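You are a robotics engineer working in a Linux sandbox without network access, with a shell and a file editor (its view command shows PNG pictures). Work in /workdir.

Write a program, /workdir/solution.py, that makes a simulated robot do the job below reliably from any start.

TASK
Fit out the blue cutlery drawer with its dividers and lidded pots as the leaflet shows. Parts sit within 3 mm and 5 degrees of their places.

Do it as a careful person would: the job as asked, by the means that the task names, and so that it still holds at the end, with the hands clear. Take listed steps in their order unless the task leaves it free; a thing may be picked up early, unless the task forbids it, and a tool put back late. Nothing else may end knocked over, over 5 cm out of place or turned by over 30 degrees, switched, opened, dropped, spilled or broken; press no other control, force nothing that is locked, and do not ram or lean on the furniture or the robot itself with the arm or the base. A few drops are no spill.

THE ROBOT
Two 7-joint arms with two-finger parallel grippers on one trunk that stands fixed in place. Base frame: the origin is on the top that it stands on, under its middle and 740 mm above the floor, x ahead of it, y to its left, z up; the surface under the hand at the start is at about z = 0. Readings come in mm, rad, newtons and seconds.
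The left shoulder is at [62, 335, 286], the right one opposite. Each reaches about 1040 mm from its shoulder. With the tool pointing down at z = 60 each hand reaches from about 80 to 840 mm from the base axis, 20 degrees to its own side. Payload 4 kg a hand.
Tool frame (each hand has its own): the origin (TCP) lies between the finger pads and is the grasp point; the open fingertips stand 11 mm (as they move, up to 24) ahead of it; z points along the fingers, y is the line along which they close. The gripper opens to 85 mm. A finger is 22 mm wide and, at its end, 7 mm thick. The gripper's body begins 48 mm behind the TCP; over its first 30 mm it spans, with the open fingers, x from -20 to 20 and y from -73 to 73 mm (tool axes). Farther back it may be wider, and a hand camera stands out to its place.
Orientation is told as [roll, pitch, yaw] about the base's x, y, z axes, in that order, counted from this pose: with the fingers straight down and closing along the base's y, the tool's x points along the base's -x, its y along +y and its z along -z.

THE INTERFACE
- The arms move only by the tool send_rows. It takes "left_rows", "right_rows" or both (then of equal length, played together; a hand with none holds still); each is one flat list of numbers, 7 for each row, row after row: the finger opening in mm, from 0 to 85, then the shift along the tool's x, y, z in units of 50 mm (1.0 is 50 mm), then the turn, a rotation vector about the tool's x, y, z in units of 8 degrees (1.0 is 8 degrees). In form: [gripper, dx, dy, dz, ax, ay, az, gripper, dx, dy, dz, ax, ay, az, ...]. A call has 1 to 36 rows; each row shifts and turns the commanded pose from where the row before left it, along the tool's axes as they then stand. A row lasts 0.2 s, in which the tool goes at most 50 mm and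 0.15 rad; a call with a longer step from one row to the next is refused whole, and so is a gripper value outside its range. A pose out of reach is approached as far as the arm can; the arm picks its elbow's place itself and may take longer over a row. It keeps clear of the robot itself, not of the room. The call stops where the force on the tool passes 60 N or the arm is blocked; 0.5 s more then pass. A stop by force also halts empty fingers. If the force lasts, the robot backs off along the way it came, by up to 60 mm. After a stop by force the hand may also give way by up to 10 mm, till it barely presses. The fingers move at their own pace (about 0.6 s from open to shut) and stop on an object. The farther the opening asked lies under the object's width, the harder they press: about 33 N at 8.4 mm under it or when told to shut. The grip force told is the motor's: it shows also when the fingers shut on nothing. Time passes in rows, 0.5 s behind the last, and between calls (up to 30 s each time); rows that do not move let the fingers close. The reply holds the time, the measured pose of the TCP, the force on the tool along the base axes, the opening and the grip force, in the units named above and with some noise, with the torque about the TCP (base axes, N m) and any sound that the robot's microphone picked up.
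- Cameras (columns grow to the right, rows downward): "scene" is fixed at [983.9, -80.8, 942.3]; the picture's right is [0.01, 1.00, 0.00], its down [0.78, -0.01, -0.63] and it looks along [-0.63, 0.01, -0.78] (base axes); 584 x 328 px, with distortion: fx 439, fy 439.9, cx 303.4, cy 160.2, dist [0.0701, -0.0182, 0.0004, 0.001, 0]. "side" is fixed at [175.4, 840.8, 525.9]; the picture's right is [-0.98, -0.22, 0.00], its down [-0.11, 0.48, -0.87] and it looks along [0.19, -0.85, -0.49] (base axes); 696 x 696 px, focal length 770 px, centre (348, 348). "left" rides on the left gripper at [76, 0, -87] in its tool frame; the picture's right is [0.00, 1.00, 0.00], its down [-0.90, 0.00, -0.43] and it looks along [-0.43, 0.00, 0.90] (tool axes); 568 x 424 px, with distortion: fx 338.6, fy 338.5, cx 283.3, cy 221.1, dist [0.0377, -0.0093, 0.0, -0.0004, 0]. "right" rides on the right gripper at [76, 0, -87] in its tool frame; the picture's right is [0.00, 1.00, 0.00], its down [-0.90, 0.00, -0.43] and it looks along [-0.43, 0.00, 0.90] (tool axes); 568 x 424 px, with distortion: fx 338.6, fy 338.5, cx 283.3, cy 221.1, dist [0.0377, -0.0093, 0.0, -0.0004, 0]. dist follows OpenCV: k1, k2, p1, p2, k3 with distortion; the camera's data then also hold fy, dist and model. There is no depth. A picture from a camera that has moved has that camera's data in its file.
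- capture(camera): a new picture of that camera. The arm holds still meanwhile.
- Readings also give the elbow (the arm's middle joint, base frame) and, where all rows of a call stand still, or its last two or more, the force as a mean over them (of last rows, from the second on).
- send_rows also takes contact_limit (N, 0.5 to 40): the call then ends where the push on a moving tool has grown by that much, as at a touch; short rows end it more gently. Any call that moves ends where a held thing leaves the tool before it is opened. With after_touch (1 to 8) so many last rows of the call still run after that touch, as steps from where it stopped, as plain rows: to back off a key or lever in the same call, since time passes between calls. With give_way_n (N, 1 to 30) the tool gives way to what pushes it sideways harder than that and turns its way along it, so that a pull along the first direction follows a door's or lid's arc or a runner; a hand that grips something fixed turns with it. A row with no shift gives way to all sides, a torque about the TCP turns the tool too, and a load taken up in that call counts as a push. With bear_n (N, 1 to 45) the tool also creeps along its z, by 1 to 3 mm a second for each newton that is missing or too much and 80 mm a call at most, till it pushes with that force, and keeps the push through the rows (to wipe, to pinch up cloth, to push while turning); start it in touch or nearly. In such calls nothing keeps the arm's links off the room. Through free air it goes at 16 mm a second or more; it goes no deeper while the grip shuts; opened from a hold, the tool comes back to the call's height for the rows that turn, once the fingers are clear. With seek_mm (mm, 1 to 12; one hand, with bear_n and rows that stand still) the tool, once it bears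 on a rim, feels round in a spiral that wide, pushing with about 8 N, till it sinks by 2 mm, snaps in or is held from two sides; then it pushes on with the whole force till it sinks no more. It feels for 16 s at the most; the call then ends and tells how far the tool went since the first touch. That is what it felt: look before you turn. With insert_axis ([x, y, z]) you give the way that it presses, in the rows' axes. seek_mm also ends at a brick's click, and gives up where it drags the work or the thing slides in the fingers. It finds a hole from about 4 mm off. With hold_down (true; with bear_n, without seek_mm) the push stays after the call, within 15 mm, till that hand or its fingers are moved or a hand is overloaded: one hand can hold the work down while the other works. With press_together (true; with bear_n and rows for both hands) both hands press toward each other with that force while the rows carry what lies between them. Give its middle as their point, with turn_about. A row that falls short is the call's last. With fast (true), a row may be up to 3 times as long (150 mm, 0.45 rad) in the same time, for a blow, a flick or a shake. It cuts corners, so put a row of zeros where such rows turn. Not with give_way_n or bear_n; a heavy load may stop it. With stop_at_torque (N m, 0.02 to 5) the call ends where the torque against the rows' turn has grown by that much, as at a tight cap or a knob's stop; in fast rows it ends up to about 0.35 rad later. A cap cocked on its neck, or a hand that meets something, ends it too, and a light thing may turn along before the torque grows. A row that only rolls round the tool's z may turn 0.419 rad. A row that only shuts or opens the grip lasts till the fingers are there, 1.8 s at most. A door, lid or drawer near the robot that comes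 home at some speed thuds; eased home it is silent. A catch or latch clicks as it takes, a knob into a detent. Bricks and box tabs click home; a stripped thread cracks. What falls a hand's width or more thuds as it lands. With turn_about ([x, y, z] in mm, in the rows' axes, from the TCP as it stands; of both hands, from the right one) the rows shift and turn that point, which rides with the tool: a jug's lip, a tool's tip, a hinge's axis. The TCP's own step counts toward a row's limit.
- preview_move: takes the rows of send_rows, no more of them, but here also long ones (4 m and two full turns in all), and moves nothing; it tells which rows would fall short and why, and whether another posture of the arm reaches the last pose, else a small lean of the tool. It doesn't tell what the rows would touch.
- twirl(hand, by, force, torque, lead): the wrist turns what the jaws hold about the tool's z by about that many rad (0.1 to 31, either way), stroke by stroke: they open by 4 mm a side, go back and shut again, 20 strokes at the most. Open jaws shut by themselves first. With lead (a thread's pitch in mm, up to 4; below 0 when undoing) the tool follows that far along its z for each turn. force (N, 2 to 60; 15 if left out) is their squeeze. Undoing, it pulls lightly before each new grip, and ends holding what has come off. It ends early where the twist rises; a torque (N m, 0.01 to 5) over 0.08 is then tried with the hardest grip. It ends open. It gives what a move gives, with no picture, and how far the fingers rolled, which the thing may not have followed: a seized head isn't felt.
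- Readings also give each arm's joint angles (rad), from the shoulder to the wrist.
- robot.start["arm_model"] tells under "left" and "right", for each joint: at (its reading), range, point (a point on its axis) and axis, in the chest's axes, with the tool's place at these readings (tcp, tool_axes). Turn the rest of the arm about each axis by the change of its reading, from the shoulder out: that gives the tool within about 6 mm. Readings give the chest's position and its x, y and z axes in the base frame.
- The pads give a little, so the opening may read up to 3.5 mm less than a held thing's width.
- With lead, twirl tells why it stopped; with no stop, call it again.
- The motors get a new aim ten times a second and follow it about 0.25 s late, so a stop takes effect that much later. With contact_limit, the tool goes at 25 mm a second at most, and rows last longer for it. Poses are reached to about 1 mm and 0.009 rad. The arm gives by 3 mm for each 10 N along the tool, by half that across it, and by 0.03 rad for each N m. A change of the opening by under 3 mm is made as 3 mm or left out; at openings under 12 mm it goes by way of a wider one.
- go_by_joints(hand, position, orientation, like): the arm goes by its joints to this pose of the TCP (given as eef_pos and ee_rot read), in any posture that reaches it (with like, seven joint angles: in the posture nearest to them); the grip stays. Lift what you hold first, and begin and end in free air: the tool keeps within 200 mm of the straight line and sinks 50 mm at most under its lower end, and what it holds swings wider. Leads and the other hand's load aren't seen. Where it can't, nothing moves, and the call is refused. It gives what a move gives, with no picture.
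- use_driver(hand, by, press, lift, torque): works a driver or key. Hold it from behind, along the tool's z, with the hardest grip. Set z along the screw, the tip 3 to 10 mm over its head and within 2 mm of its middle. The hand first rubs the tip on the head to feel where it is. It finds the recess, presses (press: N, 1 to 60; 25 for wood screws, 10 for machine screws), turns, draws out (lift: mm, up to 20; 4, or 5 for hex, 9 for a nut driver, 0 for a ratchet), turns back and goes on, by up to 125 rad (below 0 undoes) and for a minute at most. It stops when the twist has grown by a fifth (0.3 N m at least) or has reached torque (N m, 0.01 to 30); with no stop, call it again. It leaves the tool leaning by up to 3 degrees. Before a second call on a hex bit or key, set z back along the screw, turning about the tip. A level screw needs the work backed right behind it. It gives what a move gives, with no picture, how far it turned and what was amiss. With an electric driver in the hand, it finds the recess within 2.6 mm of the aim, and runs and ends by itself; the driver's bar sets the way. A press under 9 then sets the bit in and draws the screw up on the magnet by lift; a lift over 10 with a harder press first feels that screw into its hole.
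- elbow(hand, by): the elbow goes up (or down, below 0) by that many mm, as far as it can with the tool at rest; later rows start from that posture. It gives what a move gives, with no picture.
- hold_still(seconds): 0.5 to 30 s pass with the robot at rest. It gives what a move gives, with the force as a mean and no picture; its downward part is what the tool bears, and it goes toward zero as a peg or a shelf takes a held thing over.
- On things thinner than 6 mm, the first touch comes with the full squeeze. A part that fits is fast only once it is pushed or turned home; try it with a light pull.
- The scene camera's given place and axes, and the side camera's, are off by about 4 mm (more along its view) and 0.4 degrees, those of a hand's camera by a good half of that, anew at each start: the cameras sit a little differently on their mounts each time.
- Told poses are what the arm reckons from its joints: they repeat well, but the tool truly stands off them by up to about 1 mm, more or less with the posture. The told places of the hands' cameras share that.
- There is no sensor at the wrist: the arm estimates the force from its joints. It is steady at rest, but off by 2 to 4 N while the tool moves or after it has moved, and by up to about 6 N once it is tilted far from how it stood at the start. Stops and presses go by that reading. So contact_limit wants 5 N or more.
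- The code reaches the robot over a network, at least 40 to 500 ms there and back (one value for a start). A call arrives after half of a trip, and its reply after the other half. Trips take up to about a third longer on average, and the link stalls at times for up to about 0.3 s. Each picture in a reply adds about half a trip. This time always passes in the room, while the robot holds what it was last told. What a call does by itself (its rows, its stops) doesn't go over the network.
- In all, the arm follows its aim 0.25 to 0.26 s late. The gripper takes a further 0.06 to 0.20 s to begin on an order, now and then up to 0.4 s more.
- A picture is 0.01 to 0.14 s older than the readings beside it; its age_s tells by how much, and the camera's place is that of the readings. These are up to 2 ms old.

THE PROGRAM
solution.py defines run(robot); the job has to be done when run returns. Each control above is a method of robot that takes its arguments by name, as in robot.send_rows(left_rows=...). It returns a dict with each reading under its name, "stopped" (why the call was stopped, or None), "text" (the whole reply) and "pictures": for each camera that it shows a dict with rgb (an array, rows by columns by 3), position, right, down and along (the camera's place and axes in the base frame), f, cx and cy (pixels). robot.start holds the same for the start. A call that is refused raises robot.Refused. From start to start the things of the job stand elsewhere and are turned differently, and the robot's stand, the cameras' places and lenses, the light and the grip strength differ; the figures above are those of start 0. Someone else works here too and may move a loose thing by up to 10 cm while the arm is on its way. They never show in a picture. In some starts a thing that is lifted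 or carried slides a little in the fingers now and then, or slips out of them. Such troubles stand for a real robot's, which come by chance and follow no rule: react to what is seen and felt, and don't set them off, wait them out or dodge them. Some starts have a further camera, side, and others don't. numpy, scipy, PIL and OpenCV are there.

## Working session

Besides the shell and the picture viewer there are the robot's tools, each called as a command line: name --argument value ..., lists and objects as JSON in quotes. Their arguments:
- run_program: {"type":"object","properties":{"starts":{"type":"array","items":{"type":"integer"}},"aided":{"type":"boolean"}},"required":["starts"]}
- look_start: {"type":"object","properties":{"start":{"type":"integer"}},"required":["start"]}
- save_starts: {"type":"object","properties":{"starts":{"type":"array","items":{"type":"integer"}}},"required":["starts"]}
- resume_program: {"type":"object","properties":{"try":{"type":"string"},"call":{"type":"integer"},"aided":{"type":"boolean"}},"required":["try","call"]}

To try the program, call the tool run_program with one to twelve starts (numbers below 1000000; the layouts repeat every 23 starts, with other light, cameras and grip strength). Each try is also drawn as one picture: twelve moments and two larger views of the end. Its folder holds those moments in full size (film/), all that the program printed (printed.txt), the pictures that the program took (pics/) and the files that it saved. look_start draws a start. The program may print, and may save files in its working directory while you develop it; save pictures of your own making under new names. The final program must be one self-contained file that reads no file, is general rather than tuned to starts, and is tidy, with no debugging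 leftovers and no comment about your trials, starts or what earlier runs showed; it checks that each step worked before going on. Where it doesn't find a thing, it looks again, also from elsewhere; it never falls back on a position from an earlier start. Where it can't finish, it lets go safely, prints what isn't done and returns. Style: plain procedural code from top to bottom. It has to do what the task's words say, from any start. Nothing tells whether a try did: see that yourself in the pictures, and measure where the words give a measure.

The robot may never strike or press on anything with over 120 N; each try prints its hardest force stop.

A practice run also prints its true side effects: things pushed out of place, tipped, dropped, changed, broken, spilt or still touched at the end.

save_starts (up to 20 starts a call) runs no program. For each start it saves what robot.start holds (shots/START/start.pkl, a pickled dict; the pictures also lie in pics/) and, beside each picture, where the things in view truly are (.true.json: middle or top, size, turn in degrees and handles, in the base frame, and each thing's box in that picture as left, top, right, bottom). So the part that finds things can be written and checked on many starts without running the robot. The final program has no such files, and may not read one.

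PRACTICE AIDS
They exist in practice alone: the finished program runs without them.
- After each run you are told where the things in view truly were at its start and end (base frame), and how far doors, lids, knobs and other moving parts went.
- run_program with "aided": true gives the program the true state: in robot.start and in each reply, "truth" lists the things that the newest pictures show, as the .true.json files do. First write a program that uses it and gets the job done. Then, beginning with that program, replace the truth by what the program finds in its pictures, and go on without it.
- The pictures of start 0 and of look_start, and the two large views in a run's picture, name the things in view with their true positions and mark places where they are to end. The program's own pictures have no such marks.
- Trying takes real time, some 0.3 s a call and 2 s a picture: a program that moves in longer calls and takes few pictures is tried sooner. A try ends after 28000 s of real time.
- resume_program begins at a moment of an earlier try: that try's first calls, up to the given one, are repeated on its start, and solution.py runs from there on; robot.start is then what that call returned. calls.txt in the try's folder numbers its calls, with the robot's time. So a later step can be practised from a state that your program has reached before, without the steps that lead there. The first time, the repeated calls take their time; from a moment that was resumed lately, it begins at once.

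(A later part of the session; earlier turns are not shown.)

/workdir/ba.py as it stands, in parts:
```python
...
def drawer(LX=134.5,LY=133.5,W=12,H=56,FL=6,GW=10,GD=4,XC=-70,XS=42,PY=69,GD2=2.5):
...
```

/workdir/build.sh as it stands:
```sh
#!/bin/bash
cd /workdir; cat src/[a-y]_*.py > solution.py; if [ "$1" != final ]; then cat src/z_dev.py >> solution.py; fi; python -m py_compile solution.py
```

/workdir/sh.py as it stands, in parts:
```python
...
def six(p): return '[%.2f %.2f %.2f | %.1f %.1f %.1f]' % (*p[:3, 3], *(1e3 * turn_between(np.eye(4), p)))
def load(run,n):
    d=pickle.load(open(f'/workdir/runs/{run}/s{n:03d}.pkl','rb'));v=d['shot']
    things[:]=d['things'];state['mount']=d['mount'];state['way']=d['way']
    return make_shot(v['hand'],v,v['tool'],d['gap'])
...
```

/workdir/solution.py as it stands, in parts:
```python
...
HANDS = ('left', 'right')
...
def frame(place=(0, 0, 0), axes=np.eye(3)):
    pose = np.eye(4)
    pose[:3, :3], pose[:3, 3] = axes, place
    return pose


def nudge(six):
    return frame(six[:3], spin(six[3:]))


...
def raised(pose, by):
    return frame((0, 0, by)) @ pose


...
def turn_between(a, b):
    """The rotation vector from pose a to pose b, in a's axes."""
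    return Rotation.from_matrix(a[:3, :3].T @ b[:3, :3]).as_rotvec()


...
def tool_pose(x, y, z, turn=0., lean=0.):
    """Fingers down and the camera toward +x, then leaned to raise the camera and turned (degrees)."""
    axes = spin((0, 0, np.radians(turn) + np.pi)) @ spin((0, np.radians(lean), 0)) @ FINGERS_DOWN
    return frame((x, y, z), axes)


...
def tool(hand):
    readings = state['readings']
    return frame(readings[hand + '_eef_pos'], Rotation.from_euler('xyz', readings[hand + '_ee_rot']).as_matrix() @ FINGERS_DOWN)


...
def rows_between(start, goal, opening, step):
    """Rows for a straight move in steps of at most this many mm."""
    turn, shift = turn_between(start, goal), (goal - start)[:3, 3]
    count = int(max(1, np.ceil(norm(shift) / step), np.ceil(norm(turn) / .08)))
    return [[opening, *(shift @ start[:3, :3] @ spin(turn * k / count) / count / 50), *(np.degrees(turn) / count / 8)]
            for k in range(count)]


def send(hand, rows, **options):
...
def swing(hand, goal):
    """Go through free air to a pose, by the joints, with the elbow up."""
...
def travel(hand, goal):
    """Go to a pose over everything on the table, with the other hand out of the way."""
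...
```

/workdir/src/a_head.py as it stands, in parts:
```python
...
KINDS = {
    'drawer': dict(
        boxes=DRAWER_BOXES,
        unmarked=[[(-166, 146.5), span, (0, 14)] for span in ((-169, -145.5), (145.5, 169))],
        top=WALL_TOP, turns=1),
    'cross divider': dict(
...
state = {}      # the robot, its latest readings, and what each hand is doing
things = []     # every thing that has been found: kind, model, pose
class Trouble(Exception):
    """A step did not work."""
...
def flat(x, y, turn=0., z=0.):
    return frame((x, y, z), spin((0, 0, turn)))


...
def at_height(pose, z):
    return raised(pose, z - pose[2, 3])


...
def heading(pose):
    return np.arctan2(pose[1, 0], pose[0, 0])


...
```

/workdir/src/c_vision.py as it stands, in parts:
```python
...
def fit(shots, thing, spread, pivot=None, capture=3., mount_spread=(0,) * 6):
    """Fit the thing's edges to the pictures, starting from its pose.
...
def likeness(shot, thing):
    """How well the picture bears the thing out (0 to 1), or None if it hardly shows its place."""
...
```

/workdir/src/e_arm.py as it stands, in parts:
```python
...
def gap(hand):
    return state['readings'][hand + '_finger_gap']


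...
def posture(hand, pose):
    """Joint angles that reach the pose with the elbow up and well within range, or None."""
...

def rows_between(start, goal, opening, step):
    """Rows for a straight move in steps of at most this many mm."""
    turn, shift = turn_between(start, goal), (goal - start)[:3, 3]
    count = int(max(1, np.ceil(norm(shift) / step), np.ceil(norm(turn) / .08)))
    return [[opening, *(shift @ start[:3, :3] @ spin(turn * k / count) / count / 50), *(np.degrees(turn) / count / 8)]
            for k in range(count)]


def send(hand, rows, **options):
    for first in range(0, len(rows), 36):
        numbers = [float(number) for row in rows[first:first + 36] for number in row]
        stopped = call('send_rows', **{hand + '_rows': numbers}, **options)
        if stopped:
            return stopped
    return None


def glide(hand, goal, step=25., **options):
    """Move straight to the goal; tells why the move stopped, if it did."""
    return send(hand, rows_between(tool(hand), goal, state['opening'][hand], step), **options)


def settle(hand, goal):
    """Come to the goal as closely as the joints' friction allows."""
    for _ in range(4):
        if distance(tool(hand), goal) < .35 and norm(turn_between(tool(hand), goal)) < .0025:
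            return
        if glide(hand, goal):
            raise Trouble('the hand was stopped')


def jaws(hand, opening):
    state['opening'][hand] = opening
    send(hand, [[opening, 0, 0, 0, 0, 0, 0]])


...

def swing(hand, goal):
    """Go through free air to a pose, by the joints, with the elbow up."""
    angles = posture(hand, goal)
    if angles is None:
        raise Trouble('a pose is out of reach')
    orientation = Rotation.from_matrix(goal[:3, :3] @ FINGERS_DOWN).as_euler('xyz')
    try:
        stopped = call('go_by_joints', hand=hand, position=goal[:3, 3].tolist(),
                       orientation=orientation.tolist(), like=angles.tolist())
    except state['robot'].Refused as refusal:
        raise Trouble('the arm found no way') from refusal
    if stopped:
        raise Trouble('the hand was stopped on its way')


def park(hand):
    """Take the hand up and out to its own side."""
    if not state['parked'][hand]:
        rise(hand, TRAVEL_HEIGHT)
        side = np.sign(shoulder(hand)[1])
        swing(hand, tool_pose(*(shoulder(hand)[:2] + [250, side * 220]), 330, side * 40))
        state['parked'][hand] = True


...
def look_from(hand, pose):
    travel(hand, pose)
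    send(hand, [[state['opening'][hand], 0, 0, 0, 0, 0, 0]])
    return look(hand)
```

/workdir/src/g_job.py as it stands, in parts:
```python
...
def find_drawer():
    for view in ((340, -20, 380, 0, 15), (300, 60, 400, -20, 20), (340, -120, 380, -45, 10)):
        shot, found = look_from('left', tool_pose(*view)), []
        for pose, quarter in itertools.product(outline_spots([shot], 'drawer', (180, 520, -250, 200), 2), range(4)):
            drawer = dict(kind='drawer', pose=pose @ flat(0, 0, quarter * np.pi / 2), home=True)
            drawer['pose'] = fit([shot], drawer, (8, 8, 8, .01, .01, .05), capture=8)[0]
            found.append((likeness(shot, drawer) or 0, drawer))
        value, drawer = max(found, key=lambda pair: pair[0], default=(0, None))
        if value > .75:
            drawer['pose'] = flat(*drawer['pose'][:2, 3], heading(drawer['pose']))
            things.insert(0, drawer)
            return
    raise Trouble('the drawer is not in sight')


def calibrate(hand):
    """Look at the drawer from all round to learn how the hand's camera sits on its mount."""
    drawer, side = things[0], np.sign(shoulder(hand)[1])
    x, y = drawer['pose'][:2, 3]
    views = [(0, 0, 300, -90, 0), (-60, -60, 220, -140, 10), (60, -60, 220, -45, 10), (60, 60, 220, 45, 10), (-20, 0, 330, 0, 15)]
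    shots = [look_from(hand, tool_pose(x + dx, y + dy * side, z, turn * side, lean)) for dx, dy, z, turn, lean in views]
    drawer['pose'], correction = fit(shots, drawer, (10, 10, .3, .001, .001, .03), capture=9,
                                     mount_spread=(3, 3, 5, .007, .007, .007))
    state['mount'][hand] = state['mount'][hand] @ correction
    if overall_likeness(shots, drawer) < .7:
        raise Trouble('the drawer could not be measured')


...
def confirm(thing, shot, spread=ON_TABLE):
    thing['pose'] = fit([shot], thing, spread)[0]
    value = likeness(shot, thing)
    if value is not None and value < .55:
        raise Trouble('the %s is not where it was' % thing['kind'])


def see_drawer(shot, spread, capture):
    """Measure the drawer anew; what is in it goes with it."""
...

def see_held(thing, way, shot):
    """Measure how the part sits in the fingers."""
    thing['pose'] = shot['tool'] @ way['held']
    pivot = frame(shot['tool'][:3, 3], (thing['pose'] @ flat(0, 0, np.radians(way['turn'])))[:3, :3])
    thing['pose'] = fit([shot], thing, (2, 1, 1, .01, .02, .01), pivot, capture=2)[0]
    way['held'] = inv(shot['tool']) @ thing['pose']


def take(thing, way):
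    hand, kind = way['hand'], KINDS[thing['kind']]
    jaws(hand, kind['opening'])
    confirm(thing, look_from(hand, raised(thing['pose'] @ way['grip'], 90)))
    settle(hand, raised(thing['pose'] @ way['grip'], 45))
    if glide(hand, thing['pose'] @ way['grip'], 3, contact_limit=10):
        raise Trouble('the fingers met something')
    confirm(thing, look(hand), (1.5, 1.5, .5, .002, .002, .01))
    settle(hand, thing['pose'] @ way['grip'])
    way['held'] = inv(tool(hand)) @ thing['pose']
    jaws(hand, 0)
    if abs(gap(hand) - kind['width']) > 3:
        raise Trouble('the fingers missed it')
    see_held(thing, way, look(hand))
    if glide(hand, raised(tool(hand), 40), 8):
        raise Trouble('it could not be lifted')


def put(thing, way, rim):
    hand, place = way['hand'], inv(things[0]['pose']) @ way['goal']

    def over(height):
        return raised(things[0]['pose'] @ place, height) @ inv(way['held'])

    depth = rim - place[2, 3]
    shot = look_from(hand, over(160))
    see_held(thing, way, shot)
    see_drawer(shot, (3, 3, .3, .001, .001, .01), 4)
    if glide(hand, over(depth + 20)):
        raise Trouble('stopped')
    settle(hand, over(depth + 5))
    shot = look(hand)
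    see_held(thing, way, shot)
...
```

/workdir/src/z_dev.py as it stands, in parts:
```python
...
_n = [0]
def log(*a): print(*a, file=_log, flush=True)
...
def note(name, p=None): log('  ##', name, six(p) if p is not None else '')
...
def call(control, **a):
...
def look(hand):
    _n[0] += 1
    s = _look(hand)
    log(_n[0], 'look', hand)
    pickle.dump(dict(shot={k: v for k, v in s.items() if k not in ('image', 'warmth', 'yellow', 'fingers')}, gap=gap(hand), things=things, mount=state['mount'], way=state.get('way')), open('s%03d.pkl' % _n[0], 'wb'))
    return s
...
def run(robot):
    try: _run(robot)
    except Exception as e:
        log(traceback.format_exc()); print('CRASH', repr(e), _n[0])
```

View /workdir/pics/a.png

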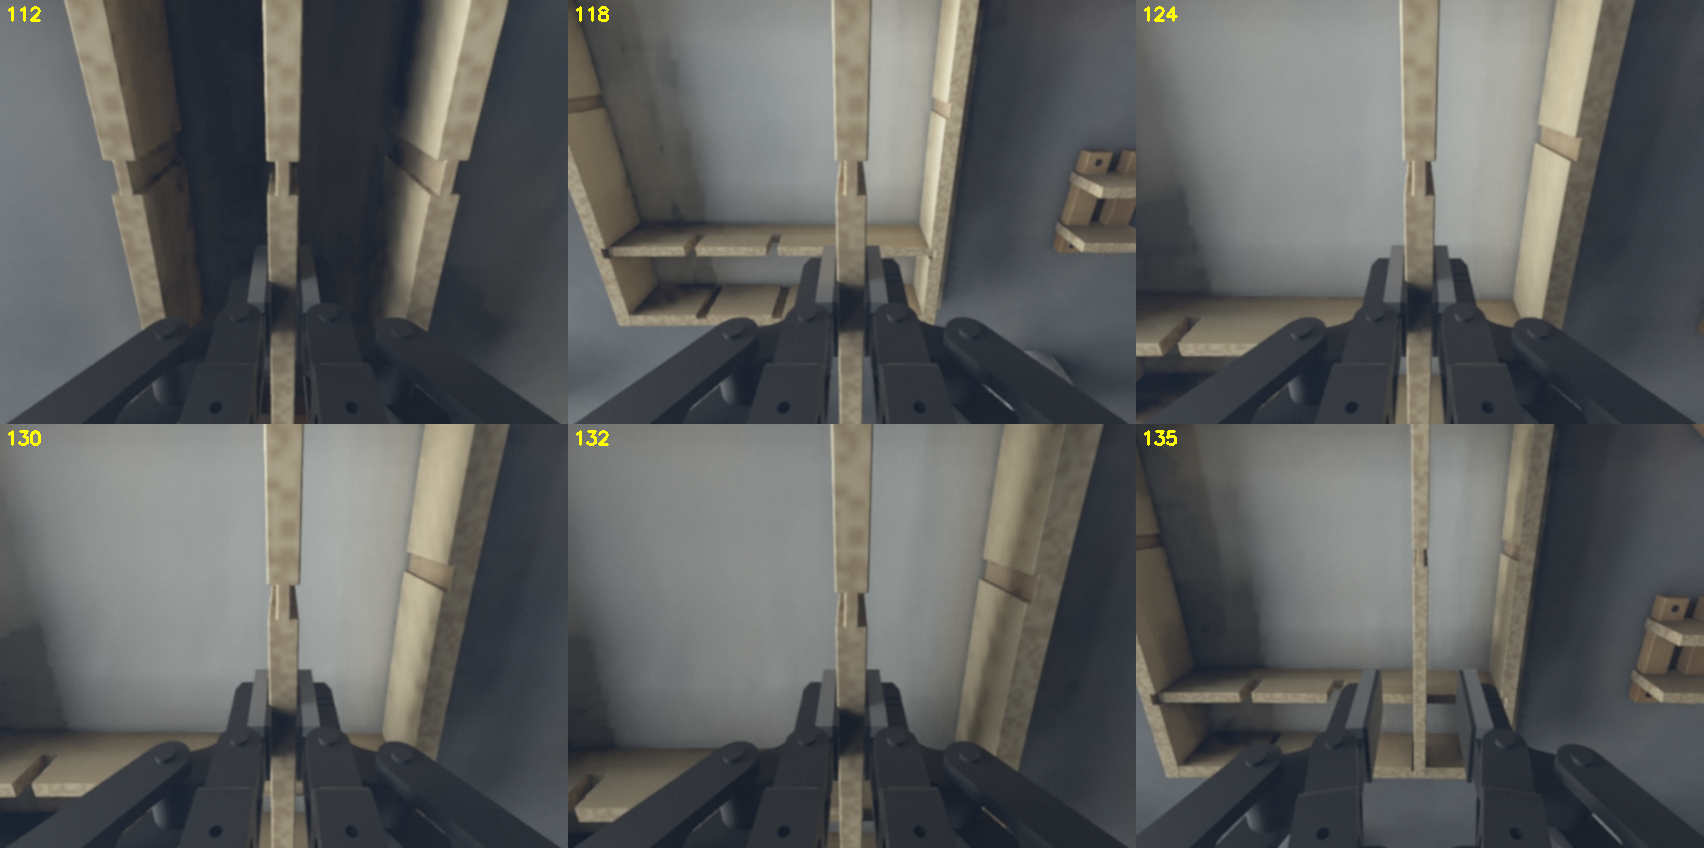

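```bash
cd /workdir; grep STOP runs/011_start1/log.txt | sed 's/.*STOP//' | sort | uniq -c | cut -c1-300; python - <<'E'
exec(open('sh.py').read().split("if __name__")[0])
s=load('011_start1',124);print({h:six(m) for h,m in state['mount'].items()})
s=load('011_start4',71);print({h:six(m) for h,m in state['mount'].items()})
E
head -60 runs/011_start1/log.txt | cut -c1-150 | grep -v look | head -50
```

```text
      1  stopped in row 11 (left hand): the force on the tool changed by as much as was asked; the commanded pose now lies on the row's line, as far along as the tool got 
      1  stopped in row 24 (left hand): the force on the tool changed by as much as was asked; the commanded pose now lies on the row's line, as far along as the tool got 
      1  stopped in row 5 (left hand): the force on the tool changed by as much as was asked; the commanded pose now lies on the row's line, as far along as the tool got 
      2  stopped in row 7 (right hand): the force on the tool changed by as much as was asked; the commanded pose now lies on the row's line, as far along as the tool got 
{'left': '[-0.37 3.06 -4.35 | -1.8 2.6 -0.8]', 'right': '[-1.18 0.94 6.61 | -2.4 3.3 1.7]'}
{'left': '[1.00 1.51 2.26 | 0.5 -3.4 0.2]', 'right': '[1.29 1.20 -1.44 | 0.9 1.0 4.0]'}
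1 7.5 r go_b 0  [309.6, -550.0, 329.7] [-0.002, 0.0, 2.445] F [0.4, 0.7, -0.5] [0.1, 0.0, 0.01] 85.1 0.0  
2 18.8 l go_b 0  [340.2, -20.2, 380.1] [-0.005, 0.258, 3.138] F [-1.7, 0.6, 0.8] [0.17, -0.13, 0.19] 85.1 0.1  
3 19.8 l send 1  [340.3, -20.2, 380.4] [-0.003, 0.26, 3.14] F [-1.6, 0.6, 0.8] [0.17, -0.12, 0.2] 85.1 0.1  
5 28.9 l go_b 0  [342.2, -48.1, 300.2] [-0.002, 0.0, 1.573] F [-1.5, 1.7, 0.7] [0.03, -0.36, 0.32] 85.1 0.1  
6 30.0 l send 1  [342.3, -48.1, 300.2] [-0.002, 0.0, 1.574] F [-1.6, 1.7, 0.7] [0.03, -0.36, 0.32] 85.1 0.1  
8 34.1 l go_b 0  [282.9, -108.2, 219.6] [0.002, 0.173, 0.698] F [-2.5, 0.7, 0.9] [0.13, -0.2, 0.06] 85.1 0.1  
9 35.2 l send 1  [283.0, -108.2, 219.8] [0.0, 0.173, 0.7] F [-2.4, 0.6, 0.9] [0.13, -0.19, 0.06] 85.1 0.1  
11 41.6 l go_b 0  [402.6, -108.0, 219.7] [0.001, 0.175, 2.358] F [-2.2, 0.7, 1.2] [0.21, -0.19, 0.24] 85.1 0.0  
12 42.6 l send 1  [402.5, -108.1, 219.5] [0.001, 0.173, 2.358] F [-2.2, 0.7, 1.3] [0.22, -0.19, 0.25] 85.1 0.1  
14 48.9 l go_b 0  [402.6, 12.3, 220.1] [0.002, 0.173, -2.358] F [-2.3, 0.0, 1.2] [0.05, -0.25, 0.04] 85.1 0.1  
15 49.9 l send 1  [402.5, 12.2, 219.9] [0.002, 0.173, -2.36] F [-2.3, 0.0, 1.3] [0.07, -0.25, 0.04] 85.1 0.0  
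17 53.0 l go_b 0  [322.0, -47.9, 330.6] [0.0, 0.262, -3.14] F [-0.4, -0.2, -0.1] [0.25, 0.07, -0.03] 85.1 0.1  
18 54.0 l send 1  [322.3, -47.8, 330.1] [-0.002, 0.26, -3.138] F [-0.4, -0.2, -0.1] [0.24, 0.08, -0.03] 85.1 0.1  
20 59.2 l go_b 0  [339.9, 330.7, 329.7] [0.002, 0.213, 3.141] F [-1.0, -0.3, 0.1] [0.17, -0.21, 0.08] 85.1 0.0  
21 60.2 l send 1  [340.2, 330.5, 329.7] [0.0, 0.213, 3.14] F [-1.1, -0.3, 0.0] [0.18, -0.22, 0.08] 85.1 0.1  
23 66.3 l go_b 0  [339.9, 300.0, 299.9] [0.0, 0.087, 1.574] F [-2.7, 0.6, 0.6] [0.17, -0.32, -0.1] 85.1 0.0  
24 67.3 l send 1  [339.9, 300.0, 300.0] [-0.001, 0.087, 1.576] F [-2.6, 0.6, 0.5] [0.17, -0.32, -0.1] 85.1 0.0  
26 79.7 l go_b 0  [309.9, 549.9, 329.5] [-0.003, -0.002, -2.447] F [-0.6, 2.8, -0.9] [-0.22, -0.11, -0.06] 85.1 0.1  
27 84.7 r go_b 0  [339.6, -49.2, 300.2] [-0.002, -0.004, -1.573] F [-1.0, -0.5, -1.0] [0.23, -0.23, -0.09] 85.1 0.1  
28 85.7 r send 1  [339.6, -49.2, 300.2] [-0.002, -0.002, -1.573] F [-1.0, -0.6, -0.9] [0.25, -0.24, -0.09] 85.1 0.0  
30 90.0 r go_b 0  [279.3, 11.2, 219.4] [-0.002, 0.171, -0.7] F [0.5, -2.0, -0.8] [0.38, 0.09, 0.05] 85.1 0.0  
31 90.9 r send 1  [279.4, 11.2, 219.7] [0.0, 0.171, -0.7] F [0.5, -2.0, -0.7] [0.35, 0.09, 0.05] 85.1 0.1  
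33 97.5 r go_b 0  [399.8, 10.9, 219.9] [-0.002, 0.173, -2.36] F [-0.1, -0.7, -0.7] [0.19, 0.05, 0.08] 85.1 0.1  
34 98.5 r send 1  [399.6, 11.0, 219.9] [-0.002, 0.173, -2.358] F [-0.2, -0.7, -0.9] [0.21, 0.05, 0.06] 85.1 0.1  
36 104.6 r go_b 0  [399.0, -108.7, 220.0] [0.0, 0.173, 2.356] F [0.6, -0.6, -0.6] [0.11, 0.09, 0.01] 85.1 0.2  
37 105.6 r send 1  [399.1, -108.6, 220.1] [0.0, 0.173, 2.358] F [0.5, -0.5, -0.7] [0.1, 0.08, 0.0] 85.1 0.0  
39 108.7 r go_b 0  [319.5, -49.2, 329.9] [0.0, 0.262, 3.14] F [0.3, -0.8, -1.2] [0.33, -0.09, -0.03] 85.1 0.0  
40 109.7 r send 1  [319.5, -49.1, 329.8] [0.0, 0.262, 3.14] F [0.7, -0.4, -1.5] [0.3, -0.1, 0.08] 85.1 0.0  
42 114.7 r go_b 0  [200.0, -140.0, 380.0] [0.005, -0.002, -2.183] F [2.1, -0.5, -0.3] [0.33, 0.19, 0.23] 85.1 0.1  
43 115.7 r send 1  [200.0, -140.0, 380.1] [0.006, -0.002, -2.185] F [2.8, -0.3, -0.9] [0.16, 0.31, 0.17] 85.1 0.1  
45 119.4 r go_b 0  [470.3, -330.2, 380.0] [-0.002, 0.264, 3.14] F [0.1, -0.3, -1.9] [0.29, -0.26, 0.03] 85.1 0.0  
46 120.5 r send 1  [469.8, -329.8, 379.9] [-0.002, 0.265, -3.142] F [0.3, -0.2, -1.8] [0.14, -0.23, 0.05] 85.1 0.0  
48 124.0 r go_b 0  [419.3, -519.8, 379.5] [-0.002, 0.265, -3.14] F [1.0, 1.0, -1.0] [0.05, 0.2, 0.19] 85.1 0.1  
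49 125.1 r send 1  [419.8, -519.9, 379.8] [-0.002, 0.263, -3.14] F [1.6, 1.4, -1.2] [-0.06, 0.26, -0.02] 85.1 0.1  
51 128.4 r go_b 0  [269.9, -470.3, 380.3] [-0.004, -0.002, 2.533] F [-0.9, 0.0, -0.3] [0.26, -0.28, 0.12] 85.1 0.1  
52 129.4 r send 1  [270.2, -470.3, 380.3] [-0.004, -0.002, 2.534] F [-0.8, 0.1, -0.5] [0.24, -0.27, 0.14] 85.1 0.0  
==== take cross divider [360.03 395.1   -0.72] -0.0 left 0 lean 0 call 53
54 135.4 l send 1  [310.0, 549.8, 329.6] [-0.004, -0.002, -2.44] F [-0.9, 2.2, -1.2] [-0.17, -0.1, -0.01] 29.6 0.0  
55 137.0 r go_b 0  [310.4, -550.6, 329.2] [-0.004, -0.004, 2.444] F [0.6, -1.4, 0.8] [0.25, 0.15, 0.15] 85.1 0.0  
56 139.2 l go_b 0  [360.1, 394.2, 219.5] [0.0, -0.003, 3.138] F [-0.5, 0.0, 0.9] [0.12, 0.0, 0.04] 29.6 0.1  
57 140.9 l send 4  [360.2, 396.5, 131.4] [0.009, 0.0, 3.14] F [-0.8, 1.6, 1.0] [-0.22, 0.06, 0.04] 29.6 0.0  
58 141.9 l send 1  [360.1, 396.3, 131.9] [0.007, 0.001, 3.14] F [-0.7, 1.6, 0.9] [-0.22, 0.08, 0.04] 29.6 0.0  
```

```bash
cd /workdir; cat src/{a_head,b_model,c_vision,d_find,e_arm}.py > solution.py; cat >> solution.py <<'E'
def run(robot):
    start = robot.start
    state.update(robot=robot, readings=start, arms=start['arm_model'], chest=frame(start['chest position']),
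                 mount=dict.fromkeys(HANDS, np.eye(4)), opening=dict.fromkeys(HANDS, 85), parked=dict.fromkeys(HANDS, False))
    f=open('log.txt','w');h='left'
    def rep(tag,g):
        e=inv(g)@tool(h);print(tag,np.round((tool(h)-g)[:3,3],1),np.round(1e3*turn_between(g,tool(h))).astype(int),state['readings']['left_joint angles'],state['readings']['clock'],file=f)
    g=tool_pose(340,-50,230);travel(h,g);rep('go',g)
    rng=np.random.default_rng(0)
    g=tool_pose(340,-50,150);swing(h,g);rep('go',g)
    for k in range(10):
        n=raised(g,-1);send(h,rows_between(g,n,85,5));g=n;rep('z',g)
    for k in range(10):
        n=g@nudge([0,0,0,0,0,.002]);send(h,rows_between(g,n,85,5));g=n;rep('yaw',g)
    for k in range(8):
        n=g@nudge([0,.5,0,0,0,0]);send(h,rows_between(g,n,85,5));g=n;rep('y',g)
    for k in range(8):
        g=tool_pose(340,-50,150)@nudge([*rng.normal(0,1,3),*rng.normal(0,.005,3)]);swing(h,g);rep('small go',g)
    for k in range(6):
        swing(h,tool_pose(340,-50,180,3));g=tool_pose(340,-50,150)@nudge([*rng.normal(0,1,3),*rng.normal(0,.005,3)]);swing(h,g);rep('big go',g)
        n=raised(g,-8);send(h,rows_between(g,n,85,1),contact_limit=6);g=n;rep('   -8',g)
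E
```

```text
(no output)
```

run_program --starts '[1]'

```text
start 1: the program ran to its end; ended at 89 s after 57 calls; force stops 0; side effects: none; picture: runs/012_start1/film.png
truly, at the start (base frame, mm): cross divider middle [360.0, 395.0, 23.0], turned 0.0 degrees; long divider middle [360.0, 350.0, 23.0], turned 180.0 degrees; long divider middle [360.0, 305.0, 23.0], turned 180.0 degrees; long divider middle [360.0, 260.0, 23.0], turned 180.0 degrees; short divider middle [270.0, -350.0, 23.0], turned -90.0 degrees; beech pot middle [495.0, -323.0, 32.0], turned -126.0 degrees; walnut lid middle [320.0, -469.0, 13.0], turned 56.0 degrees; short divider middle [320.0, -350.0, 23.0], turned -90.0 degrees; beech pot middle [483.0, -423.0, 32.0], turned 120.0 degrees; walnut lid middle [512.0, -590.0, 13.0], turned 28.0 degrees; leaflet middle [677.0, -5.0, 133.0], turned -86.0 degrees; cutlery drawer middle [366.0, -50.0, 40.0], turned 90.0 degrees
truly, at the end (base frame, mm): cross divider middle [360.0, 395.0, 23.0], turned 0.0 degrees; long divider middle [360.0, 350.0, 23.0], turned 180.0 degrees; long divider middle [360.0, 305.0, 23.0], turned 180.0 degrees; long divider middle [360.0, 260.0, 23.0], turned 180.0 degrees; short divider middle [270.0, -350.0, 23.0], turned -90.0 degrees; beech pot middle [495.0, -323.0, 32.0], turned -126.0 degrees; walnut lid middle [320.0, -469.0, 13.0], turned 56.0 degrees; short divider middle [320.0, -350.0, 23.0], turned -90.0 degrees; beech pot middle [483.0, -423.0, 32.0], turned 120.0 degrees; walnut lid middle [512.0, -590.0, 13.0], turned 28.0 degrees; cutlery drawer middle [366.0, -50.0, 40.0], turned 90.0 degrees; leaflet middle [677.0, -5.0, 133.0], turned -86.0 degrees
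```

```bash
cd /workdir; cat runs/012_start1/log.txt
```

```text
go [ 0.2 -0.3  0.2] [ 2 -2  5] [0.93, 0.454, -0.003, 1.525, 0.002, 1.164, -0.929] 18.4
go [-0.2  0.4 -0.1] [ 2 -2  5] [0.929, 0.548, -0.007, 1.656, 0.003, 0.941, -0.93] 20.1
z [-0.1  0.2 -0.1] [ 2 -2  5] [0.929, 0.548, -0.007, 1.656, 0.003, 0.937, -0.93] 21.1
z [-0.1  0.2 -0.2] [ 2 -2  5] [0.929, 0.55, -0.007, 1.658, 0.003, 0.935, -0.93] 22.2
z [ 0.   0.  -0.3] [ 2 -2  5] [0.929, 0.552, -0.007, 1.66, 0.003, 0.932, -0.93] 23.3
z [ 0.1  0.1 -0.2] [ 2 -2  5] [0.929, 0.553, -0.007, 1.662, 0.003, 0.93, -0.93] 24.4
z [-0.1  0.1 -0.3] [ 2 -2  5] [0.929, 0.555, -0.007, 1.663, 0.003, 0.927, -0.93] 25.4
z [ 0.   0.1 -0.2] [ 2 -2  5] [0.929, 0.557, -0.007, 1.663, 0.003, 0.923, -0.93] 26.4
z [ 0.   0.1 -0.6] [ 2 -2  5] [0.929, 0.559, -0.007, 1.665, 0.003, 0.92, -0.93] 27.4
z [-0.2  0.1 -0.4] [ 2 -2  5] [0.929, 0.559, -0.005, 1.667, 0.003, 0.918, -0.93] 28.4
z [-0.3  0.3  0.5] [ 2 -2  5] [0.929, 0.559, -0.007, 1.667, 0.003, 0.918, -0.93] 29.4
z [ 0.1 -0.2  0.2] [ 2 -2  5] [0.929, 0.562, -0.005, 1.667, 0.003, 0.915, -0.93] 30.4
yaw [ 0.1 -0.2  0.3] [ 2 -2  3] [0.929, 0.562, -0.005, 1.667, 0.003, 0.915, -0.93] 31.5
yaw [ 0.1 -0.2  0.3] [ 2 -2  1] [0.929, 0.562, -0.005, 1.667, 0.003, 0.915, -0.93] 32.5
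yaw [ 0.1 -0.2  0.3] [ 2 -2 -1] [0.929, 0.562, -0.005, 1.667, 0.003, 0.915, -0.93] 33.6
yaw [ 0.1 -0.2  0.3] [ 2 -2 -3] [0.929, 0.562, -0.005, 1.667, 0.003, 0.915, -0.93] 34.6
yaw [ 0.1 -0.2  0.3] [ 2 -2 -5] [0.929, 0.562, -0.005, 1.667, 0.003, 0.915, -0.93] 35.7
yaw [ 0.1 -0.2  0.3] [ 2 -2  2] [0.927, 0.562, -0.009, 1.667, 0.005, 0.915, -0.923] 36.7
yaw [ 0.1 -0.2  0.3] [ 2 -2  0] [0.927, 0.562, -0.009, 1.667, 0.005, 0.915, -0.923] 37.7
yaw [ 0.1 -0.2  0.3] [ 2 -2 -2] [0.927, 0.562, -0.009, 1.667, 0.005, 0.915, -0.923] 38.8
yaw [ 0.1 -0.2  0.3] [ 2 -2 -4] [0.927, 0.562, -0.009, 1.667, 0.005, 0.915, -0.923] 39.8
yaw [ 0.1 -0.2  0.3] [ 2 -2 -6] [0.927, 0.562, -0.009, 1.667, 0.005, 0.915, -0.923] 40.8
y [0.1 0.3 0.3] [ 2 -2 -6] [0.927, 0.562, -0.009, 1.667, 0.005, 0.915, -0.923] 41.8
y [ 0.5 -0.   0.4] [ 2 -2  3] [0.927, 0.564, -0.01, 1.663, 0.007, 0.916, -0.918] 42.8
y [-0.1  0.4  0.1] [ 2 -2  3] [0.927, 0.564, -0.01, 1.665, 0.007, 0.915, -0.918] 44.0
y [ 0.  -0.5  0. ] [ 2 -2  3] [0.929, 0.565, -0.01, 1.66, 0.007, 0.918, -0.92] 45.0
y [ 0.1 -0.   0. ] [ 2 -2  3] [0.929, 0.565, -0.01, 1.662, 0.007, 0.916, -0.92] 46.0
y [0.2 0.5 0. ] [ 2 -2  3] [0.929, 0.565, -0.01, 1.662, 0.007, 0.916, -0.92] 47.0
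y [-0.  -0.4  0.1] [ 2 -2  3] [0.93, 0.567, -0.01, 1.656, 0.007, 0.92, -0.922] 48.1
y [0.1 0.1 0.1] [ 2 -2  3] [0.93, 0.567, -0.01, 1.656, 0.007, 0.92, -0.922] 49.1
small go [-0.3 -0.2 -0.2] [ 1  1 -3] [0.93, 0.548, -0.005, 1.656, 0.002, 0.939, -0.937] 50.3
small go [-0.2 -0.5  0.1] [-1  1  0] [0.923, 0.546, -0.009, 1.656, -0.002, 0.935, -0.93] 51.3
small go [ 0.3 -0.  -0.4] [-3  1  2] [0.929, 0.539, -0.007, 1.667, -0.002, 0.932, -0.934] 52.4
small go [ 0.2 -0.4  0.3] [-2  1 -1] [0.934, 0.552, -0.003, 1.646, 0.005, 0.949, -0.939] 53.6
small go [0.1 0.1 0.2] [-2  0 -1] [0.923, 0.543, -0.007, 1.658, -0.002, 0.935, -0.929] 54.7
small go [-0.1 -0.  -0.1] [-3  4 -3] [0.935, 0.543, -0.003, 1.662, 0.007, 0.934, -0.942] 55.7
small go [-0.3 -0.2  0.4] [ 2  1 -1] [0.932, 0.552, -0.005, 1.648, 0.005, 0.951, -0.934] 56.8
small go [ 0.7 -0.1  0.2] [ 2 -2 -3] [0.93, 0.548, -0.005, 1.655, 0.007, 0.935, -0.932] 57.9
big go [-0.2 -0.3 -0. ] [ 2  0 -4] [0.927, 0.55, -0.007, 1.653, 0.002, 0.937, -0.934] 60.5
   -8 [-0.2 -0.3 -0.1] [ 3  0 -3] [0.927, 0.56, -0.005, 1.663, 0.002, 0.915, -0.934] 62.9
big go [ 0.4 -0.   0.1] [0 1 2] [0.929, 0.55, -0.007, 1.651, 0.0, 0.946, -0.935] 65.5
   -8 [-0.   0.2  0. ] [-1  1  2] [0.929, 0.56, -0.007, 1.665, 0.002, 0.922, -0.937] 67.9
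big go [0.4 0.  0.2] [-2 -2  1] [0.925, 0.545, -0.007, 1.667, 0.003, 0.927, -0.932] 70.5
   -8 [-0.3 -0.2 -0.5] [-2 -2  1] [0.927, 0.557, -0.007, 1.679, 0.003, 0.902, -0.934] 73.0
big go [-1.1  0.1  0.3] [ 1 -2  4] [0.92, 0.546, -0.012, 1.66, 0.0, 0.929, -0.923] 75.8
   -8 [ 0.  -0.4  0. ] [2 0 4] [0.92, 0.559, -0.012, 1.669, 0.0, 0.908, -0.923] 78.3
big go [-0.2 -0.4  0.1] [ 3 -2  0] [0.918, 0.55, -0.012, 1.658, 0.0, 0.934, -0.923] 80.9
   -8 [-0.4 -0.   0.2] [ 2 -2 -1] [0.92, 0.56, -0.012, 1.672, 0.0, 0.909, -0.925] 83.3
big go [-0.7  0.2 -0.3] [ 0 -4 -4] [0.925, 0.55, -0.009, 1.653, -0.002, 0.939, -0.941] 85.9
   -8 [ 0.2 -0.1 -0. ] [-2 -4 -5] [0.925, 0.56, -0.009, 1.663, -0.002, 0.916, -0.941] 88.4
```

```bash
cd /workdir; python - <<'E'
import re
s=open('src/e_arm.py').read()
a=s.index('def rows_between');b=s.index('def jaws')
s=s[:a]+'''def send(hand, rows, **options):
    for first in range(0, len(rows), 36):
        numbers = [float(number) for row in rows[first:first + 36] for number in row]
        stopped = call('send_rows', **{hand + '_rows': numbers}, **options)
        if stopped:
            return stopped
    return None


def rows_for(hand, move, step):
    """Rows that shift the tool by this vector (base frame), in steps of at most so many mm."""
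    count = int(max(1, np.ceil(norm(move) / step)))
    return [[state['opening'][hand], *(move @ tool(hand)[:3, :3] / count / 50), 0, 0, 0]] * count


def shift(hand, move, step=25., **options):
    """Move straight without turning; tells why the move stopped, if it did."""
    return send(hand, rows_for(hand, np.asarray(move, float), step), **options)


def glide(hand, goal, step=25., **options):
    return shift(hand, (goal - tool(hand))[:3, 3], step, **options)


'''+s[b:]
s=s.replace('''def swing(hand, goal):
    """Go through free air to a pose, by the joints, with the elbow up."""
    angles = posture(hand, goal)
''','''def swing(hand, goal, angles=None):
    """Go through free air to a pose, by the joints, with the elbow up."""
    angles = posture(hand, goal) if angles is None else np.array(angles)
''')
s=s.replace('''def park(hand):''','''def settle(hand, goal):
    """Come to a near pose as closely as the joints' friction allows."""
    aim = goal
    for _ in range(4):
        swing(hand, aim, state['readings'][hand + '_joint angles'])
        error = inv(tool(hand)) @ goal
        if norm(error[:3, 3]) < .45 and norm(turn_between(tool(hand), goal)) < .003:
            return
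        aim = aim @ nudge(.5 * np.append(error[:3, 3], turn_between(tool(hand), goal)))


def park(hand):''')
open('src/e_arm.py','w').write(s)

s=open('src/g_job.py').read()
s=s.replace('''(60, 60, 220, 45, 10), (-20, 0, 330, 0, 15)]''','''(60, 60, 220, 45, 10),
             (70, 70, 110, 90, 0), (-70, 70, 110, 0, 0), (-70, 70, 370, 0, 0)]''')
s=s.replace("(-60, -60, 220, -140, 10), (60, -60, 220, -45, 10)","(-60, -60, 220, -140, 10), (60, -60, 220, -45, 10)")
a=s.index('def see_held');b=s.index('def run')
s=s[:a]+'''def see_held(thing, way, shot):
    """Measure how the part sits in the fingers."""
    thing['pose'] = shot['tool'] @ way['held']
    pivot = frame(shot['tool'][:3, 3], (thing['pose'] @ flat(0, 0, np.radians(way['turn'])))[:3, :3])
    spread = (0, 1, 0, 0, 0, .003) if 'divider' in thing['kind'] else (1, 1, .3, .003, .003, .02 if thing['kind'] == 'lid' else .003)
    thing['pose'] = fit([shot], thing, spread, pivot, capture=2)[0]
    way['held'] = inv(shot['tool']) @ thing['pose']


def take(thing, way):
    hand, kind = way['hand'], KINDS[thing['kind']]
    jaws(hand, kind['opening'])
    confirm(thing, look_from(hand, raised(thing['pose'] @ way['grip'], 90)))
    glide(hand, raised(thing['pose'] @ way['grip'], 50))
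    settle(hand, raised(thing['pose'] @ way['grip'], 45))
    if glide(hand, thing['pose'] @ way['grip'], 3, contact_limit=10):
        raise Trouble('the fingers met something')
    confirm(thing, look(hand), (1.5, 1.5, .2, .001, .001, .01))
    glide(hand, thing['pose'] @ way['grip'])
    jaws(hand, 0)
    if abs(gap(hand) - kind['width']) > 3:
        raise Trouble('the fingers missed it')
    moved = way['grip'] @ inv(tool(hand)) @ at_height(thing['pose'], 0)
    along = flat(0, 0, np.radians(way['turn']))
    moved = inv(along) @ moved @ along
    way['held'] = inv(way['grip']) @ along @ nudge([moved[0, 3], 0, moved[2, 3], 0, turn_between(np.eye(4), moved)[1], 0]) @ inv(along)
    see_held(thing, way, look(hand))
    if shift(hand, (0, 0, 40), 8):
        raise Trouble('it could not be lifted')


def put(thing, way, rim):
    hand, place = way['hand'], inv(things[0]['pose']) @ way['goal']

    def over(height):
        return raised(things[0]['pose'] @ place, height) @ inv(way['held'])

    depth = rim - place[2, 3]
    shot = look_from(hand, over(160))
    see_held(thing, way, shot)
    see_drawer(shot, (3, 3, 0, 0, 0, .01), 4)
    if glide(hand, over(depth + 15)):
        raise Trouble('stopped')
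    shot = look(hand)
    see_held(thing, way, shot)
    see_drawer(shot, (.5, .5, 0, 0, 0, .001), 1.5)
    settle(hand, over(depth + 6))
    note('aim', inv(things[0]['pose'] @ place) @ tool(hand) @ way['held'])
    stopped = shift(hand, (0, 0, -11), 1, contact_limit=5)
    note('entry', inv(things[0]['pose'] @ place) @ tool(hand) @ way['held'])
    if stopped:
        o = state['opening'][hand]
        for dy, n in ((.5, 4), (-.5, 8), (.5, 4)):
            send(hand, [[o, 0, dy / 50, 0, 0, 0, 0]] * n)
        note('swept', inv(things[0]['pose'] @ place) @ tool(hand) @ way['held'])
    stopped = shift(hand, (0, 0, over(-3)[2, 3] - tool(hand)[2, 3]), 2, contact_limit=8)
    note('down', inv(things[0]['pose'] @ place) @ tool(hand) @ way['held'])
    look(hand)
    jaws(hand, KINDS[thing['kind']]['opening'])
    shift(hand, (0, 0, 110))
    thing['pose'], thing['home'] = things[0]['pose'] @ place, True
    shot = look(hand)
    confirm(thing, shot, (1, 1, 3, .01, .02, .005))
    note('final %.2f' % (likeness(shot, thing) or -1), inv(things[0]['pose'] @ place) @ thing['pose'])
    thing['pose'] = things[0]['pose'] @ place


'''+s[b:]
s=s.replace("            drawer['pose'] = flat(*drawer['pose'][:2, 3], heading(drawer['pose']))","            drawer['pose'] = flat(*drawer['pose'][:2, 3], heading(drawer['pose']))")
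s=s.replace("(10, 10, .3, .001, .001, .03), capture=9","(10, 10, 0, 0, 0, .03), capture=9")
s=s.replace('''                    if way:
                        break
''','''                    if way:
                        break
            if not way:
                raise Trouble('no way')
''')
open('src/g_job.py','w').write(s)
s=open('src/z_dev.py').read()
s=s.replace('''        log(traceback.format_exc()); print('CRASH', repr(e), _n[0])''','''        log(traceback.format_exc()); print('CRASH', repr(e), _n[0])
        h = state['way']['hand']; p = tool(h)[:3, 3]; look(h); jaws(h, 85)
        for v in ((p[0] - 30, p[1], 380, 0, 15), (p[0] + 30, p[1], 330, -60 if h == 'left' else 60, 10)):
            try: look_from(h, tool_pose(*v))
            except Trouble: pass''')
open('src/z_dev.py','w').write(s)
E
./build.sh
```

```text
(no output)
```

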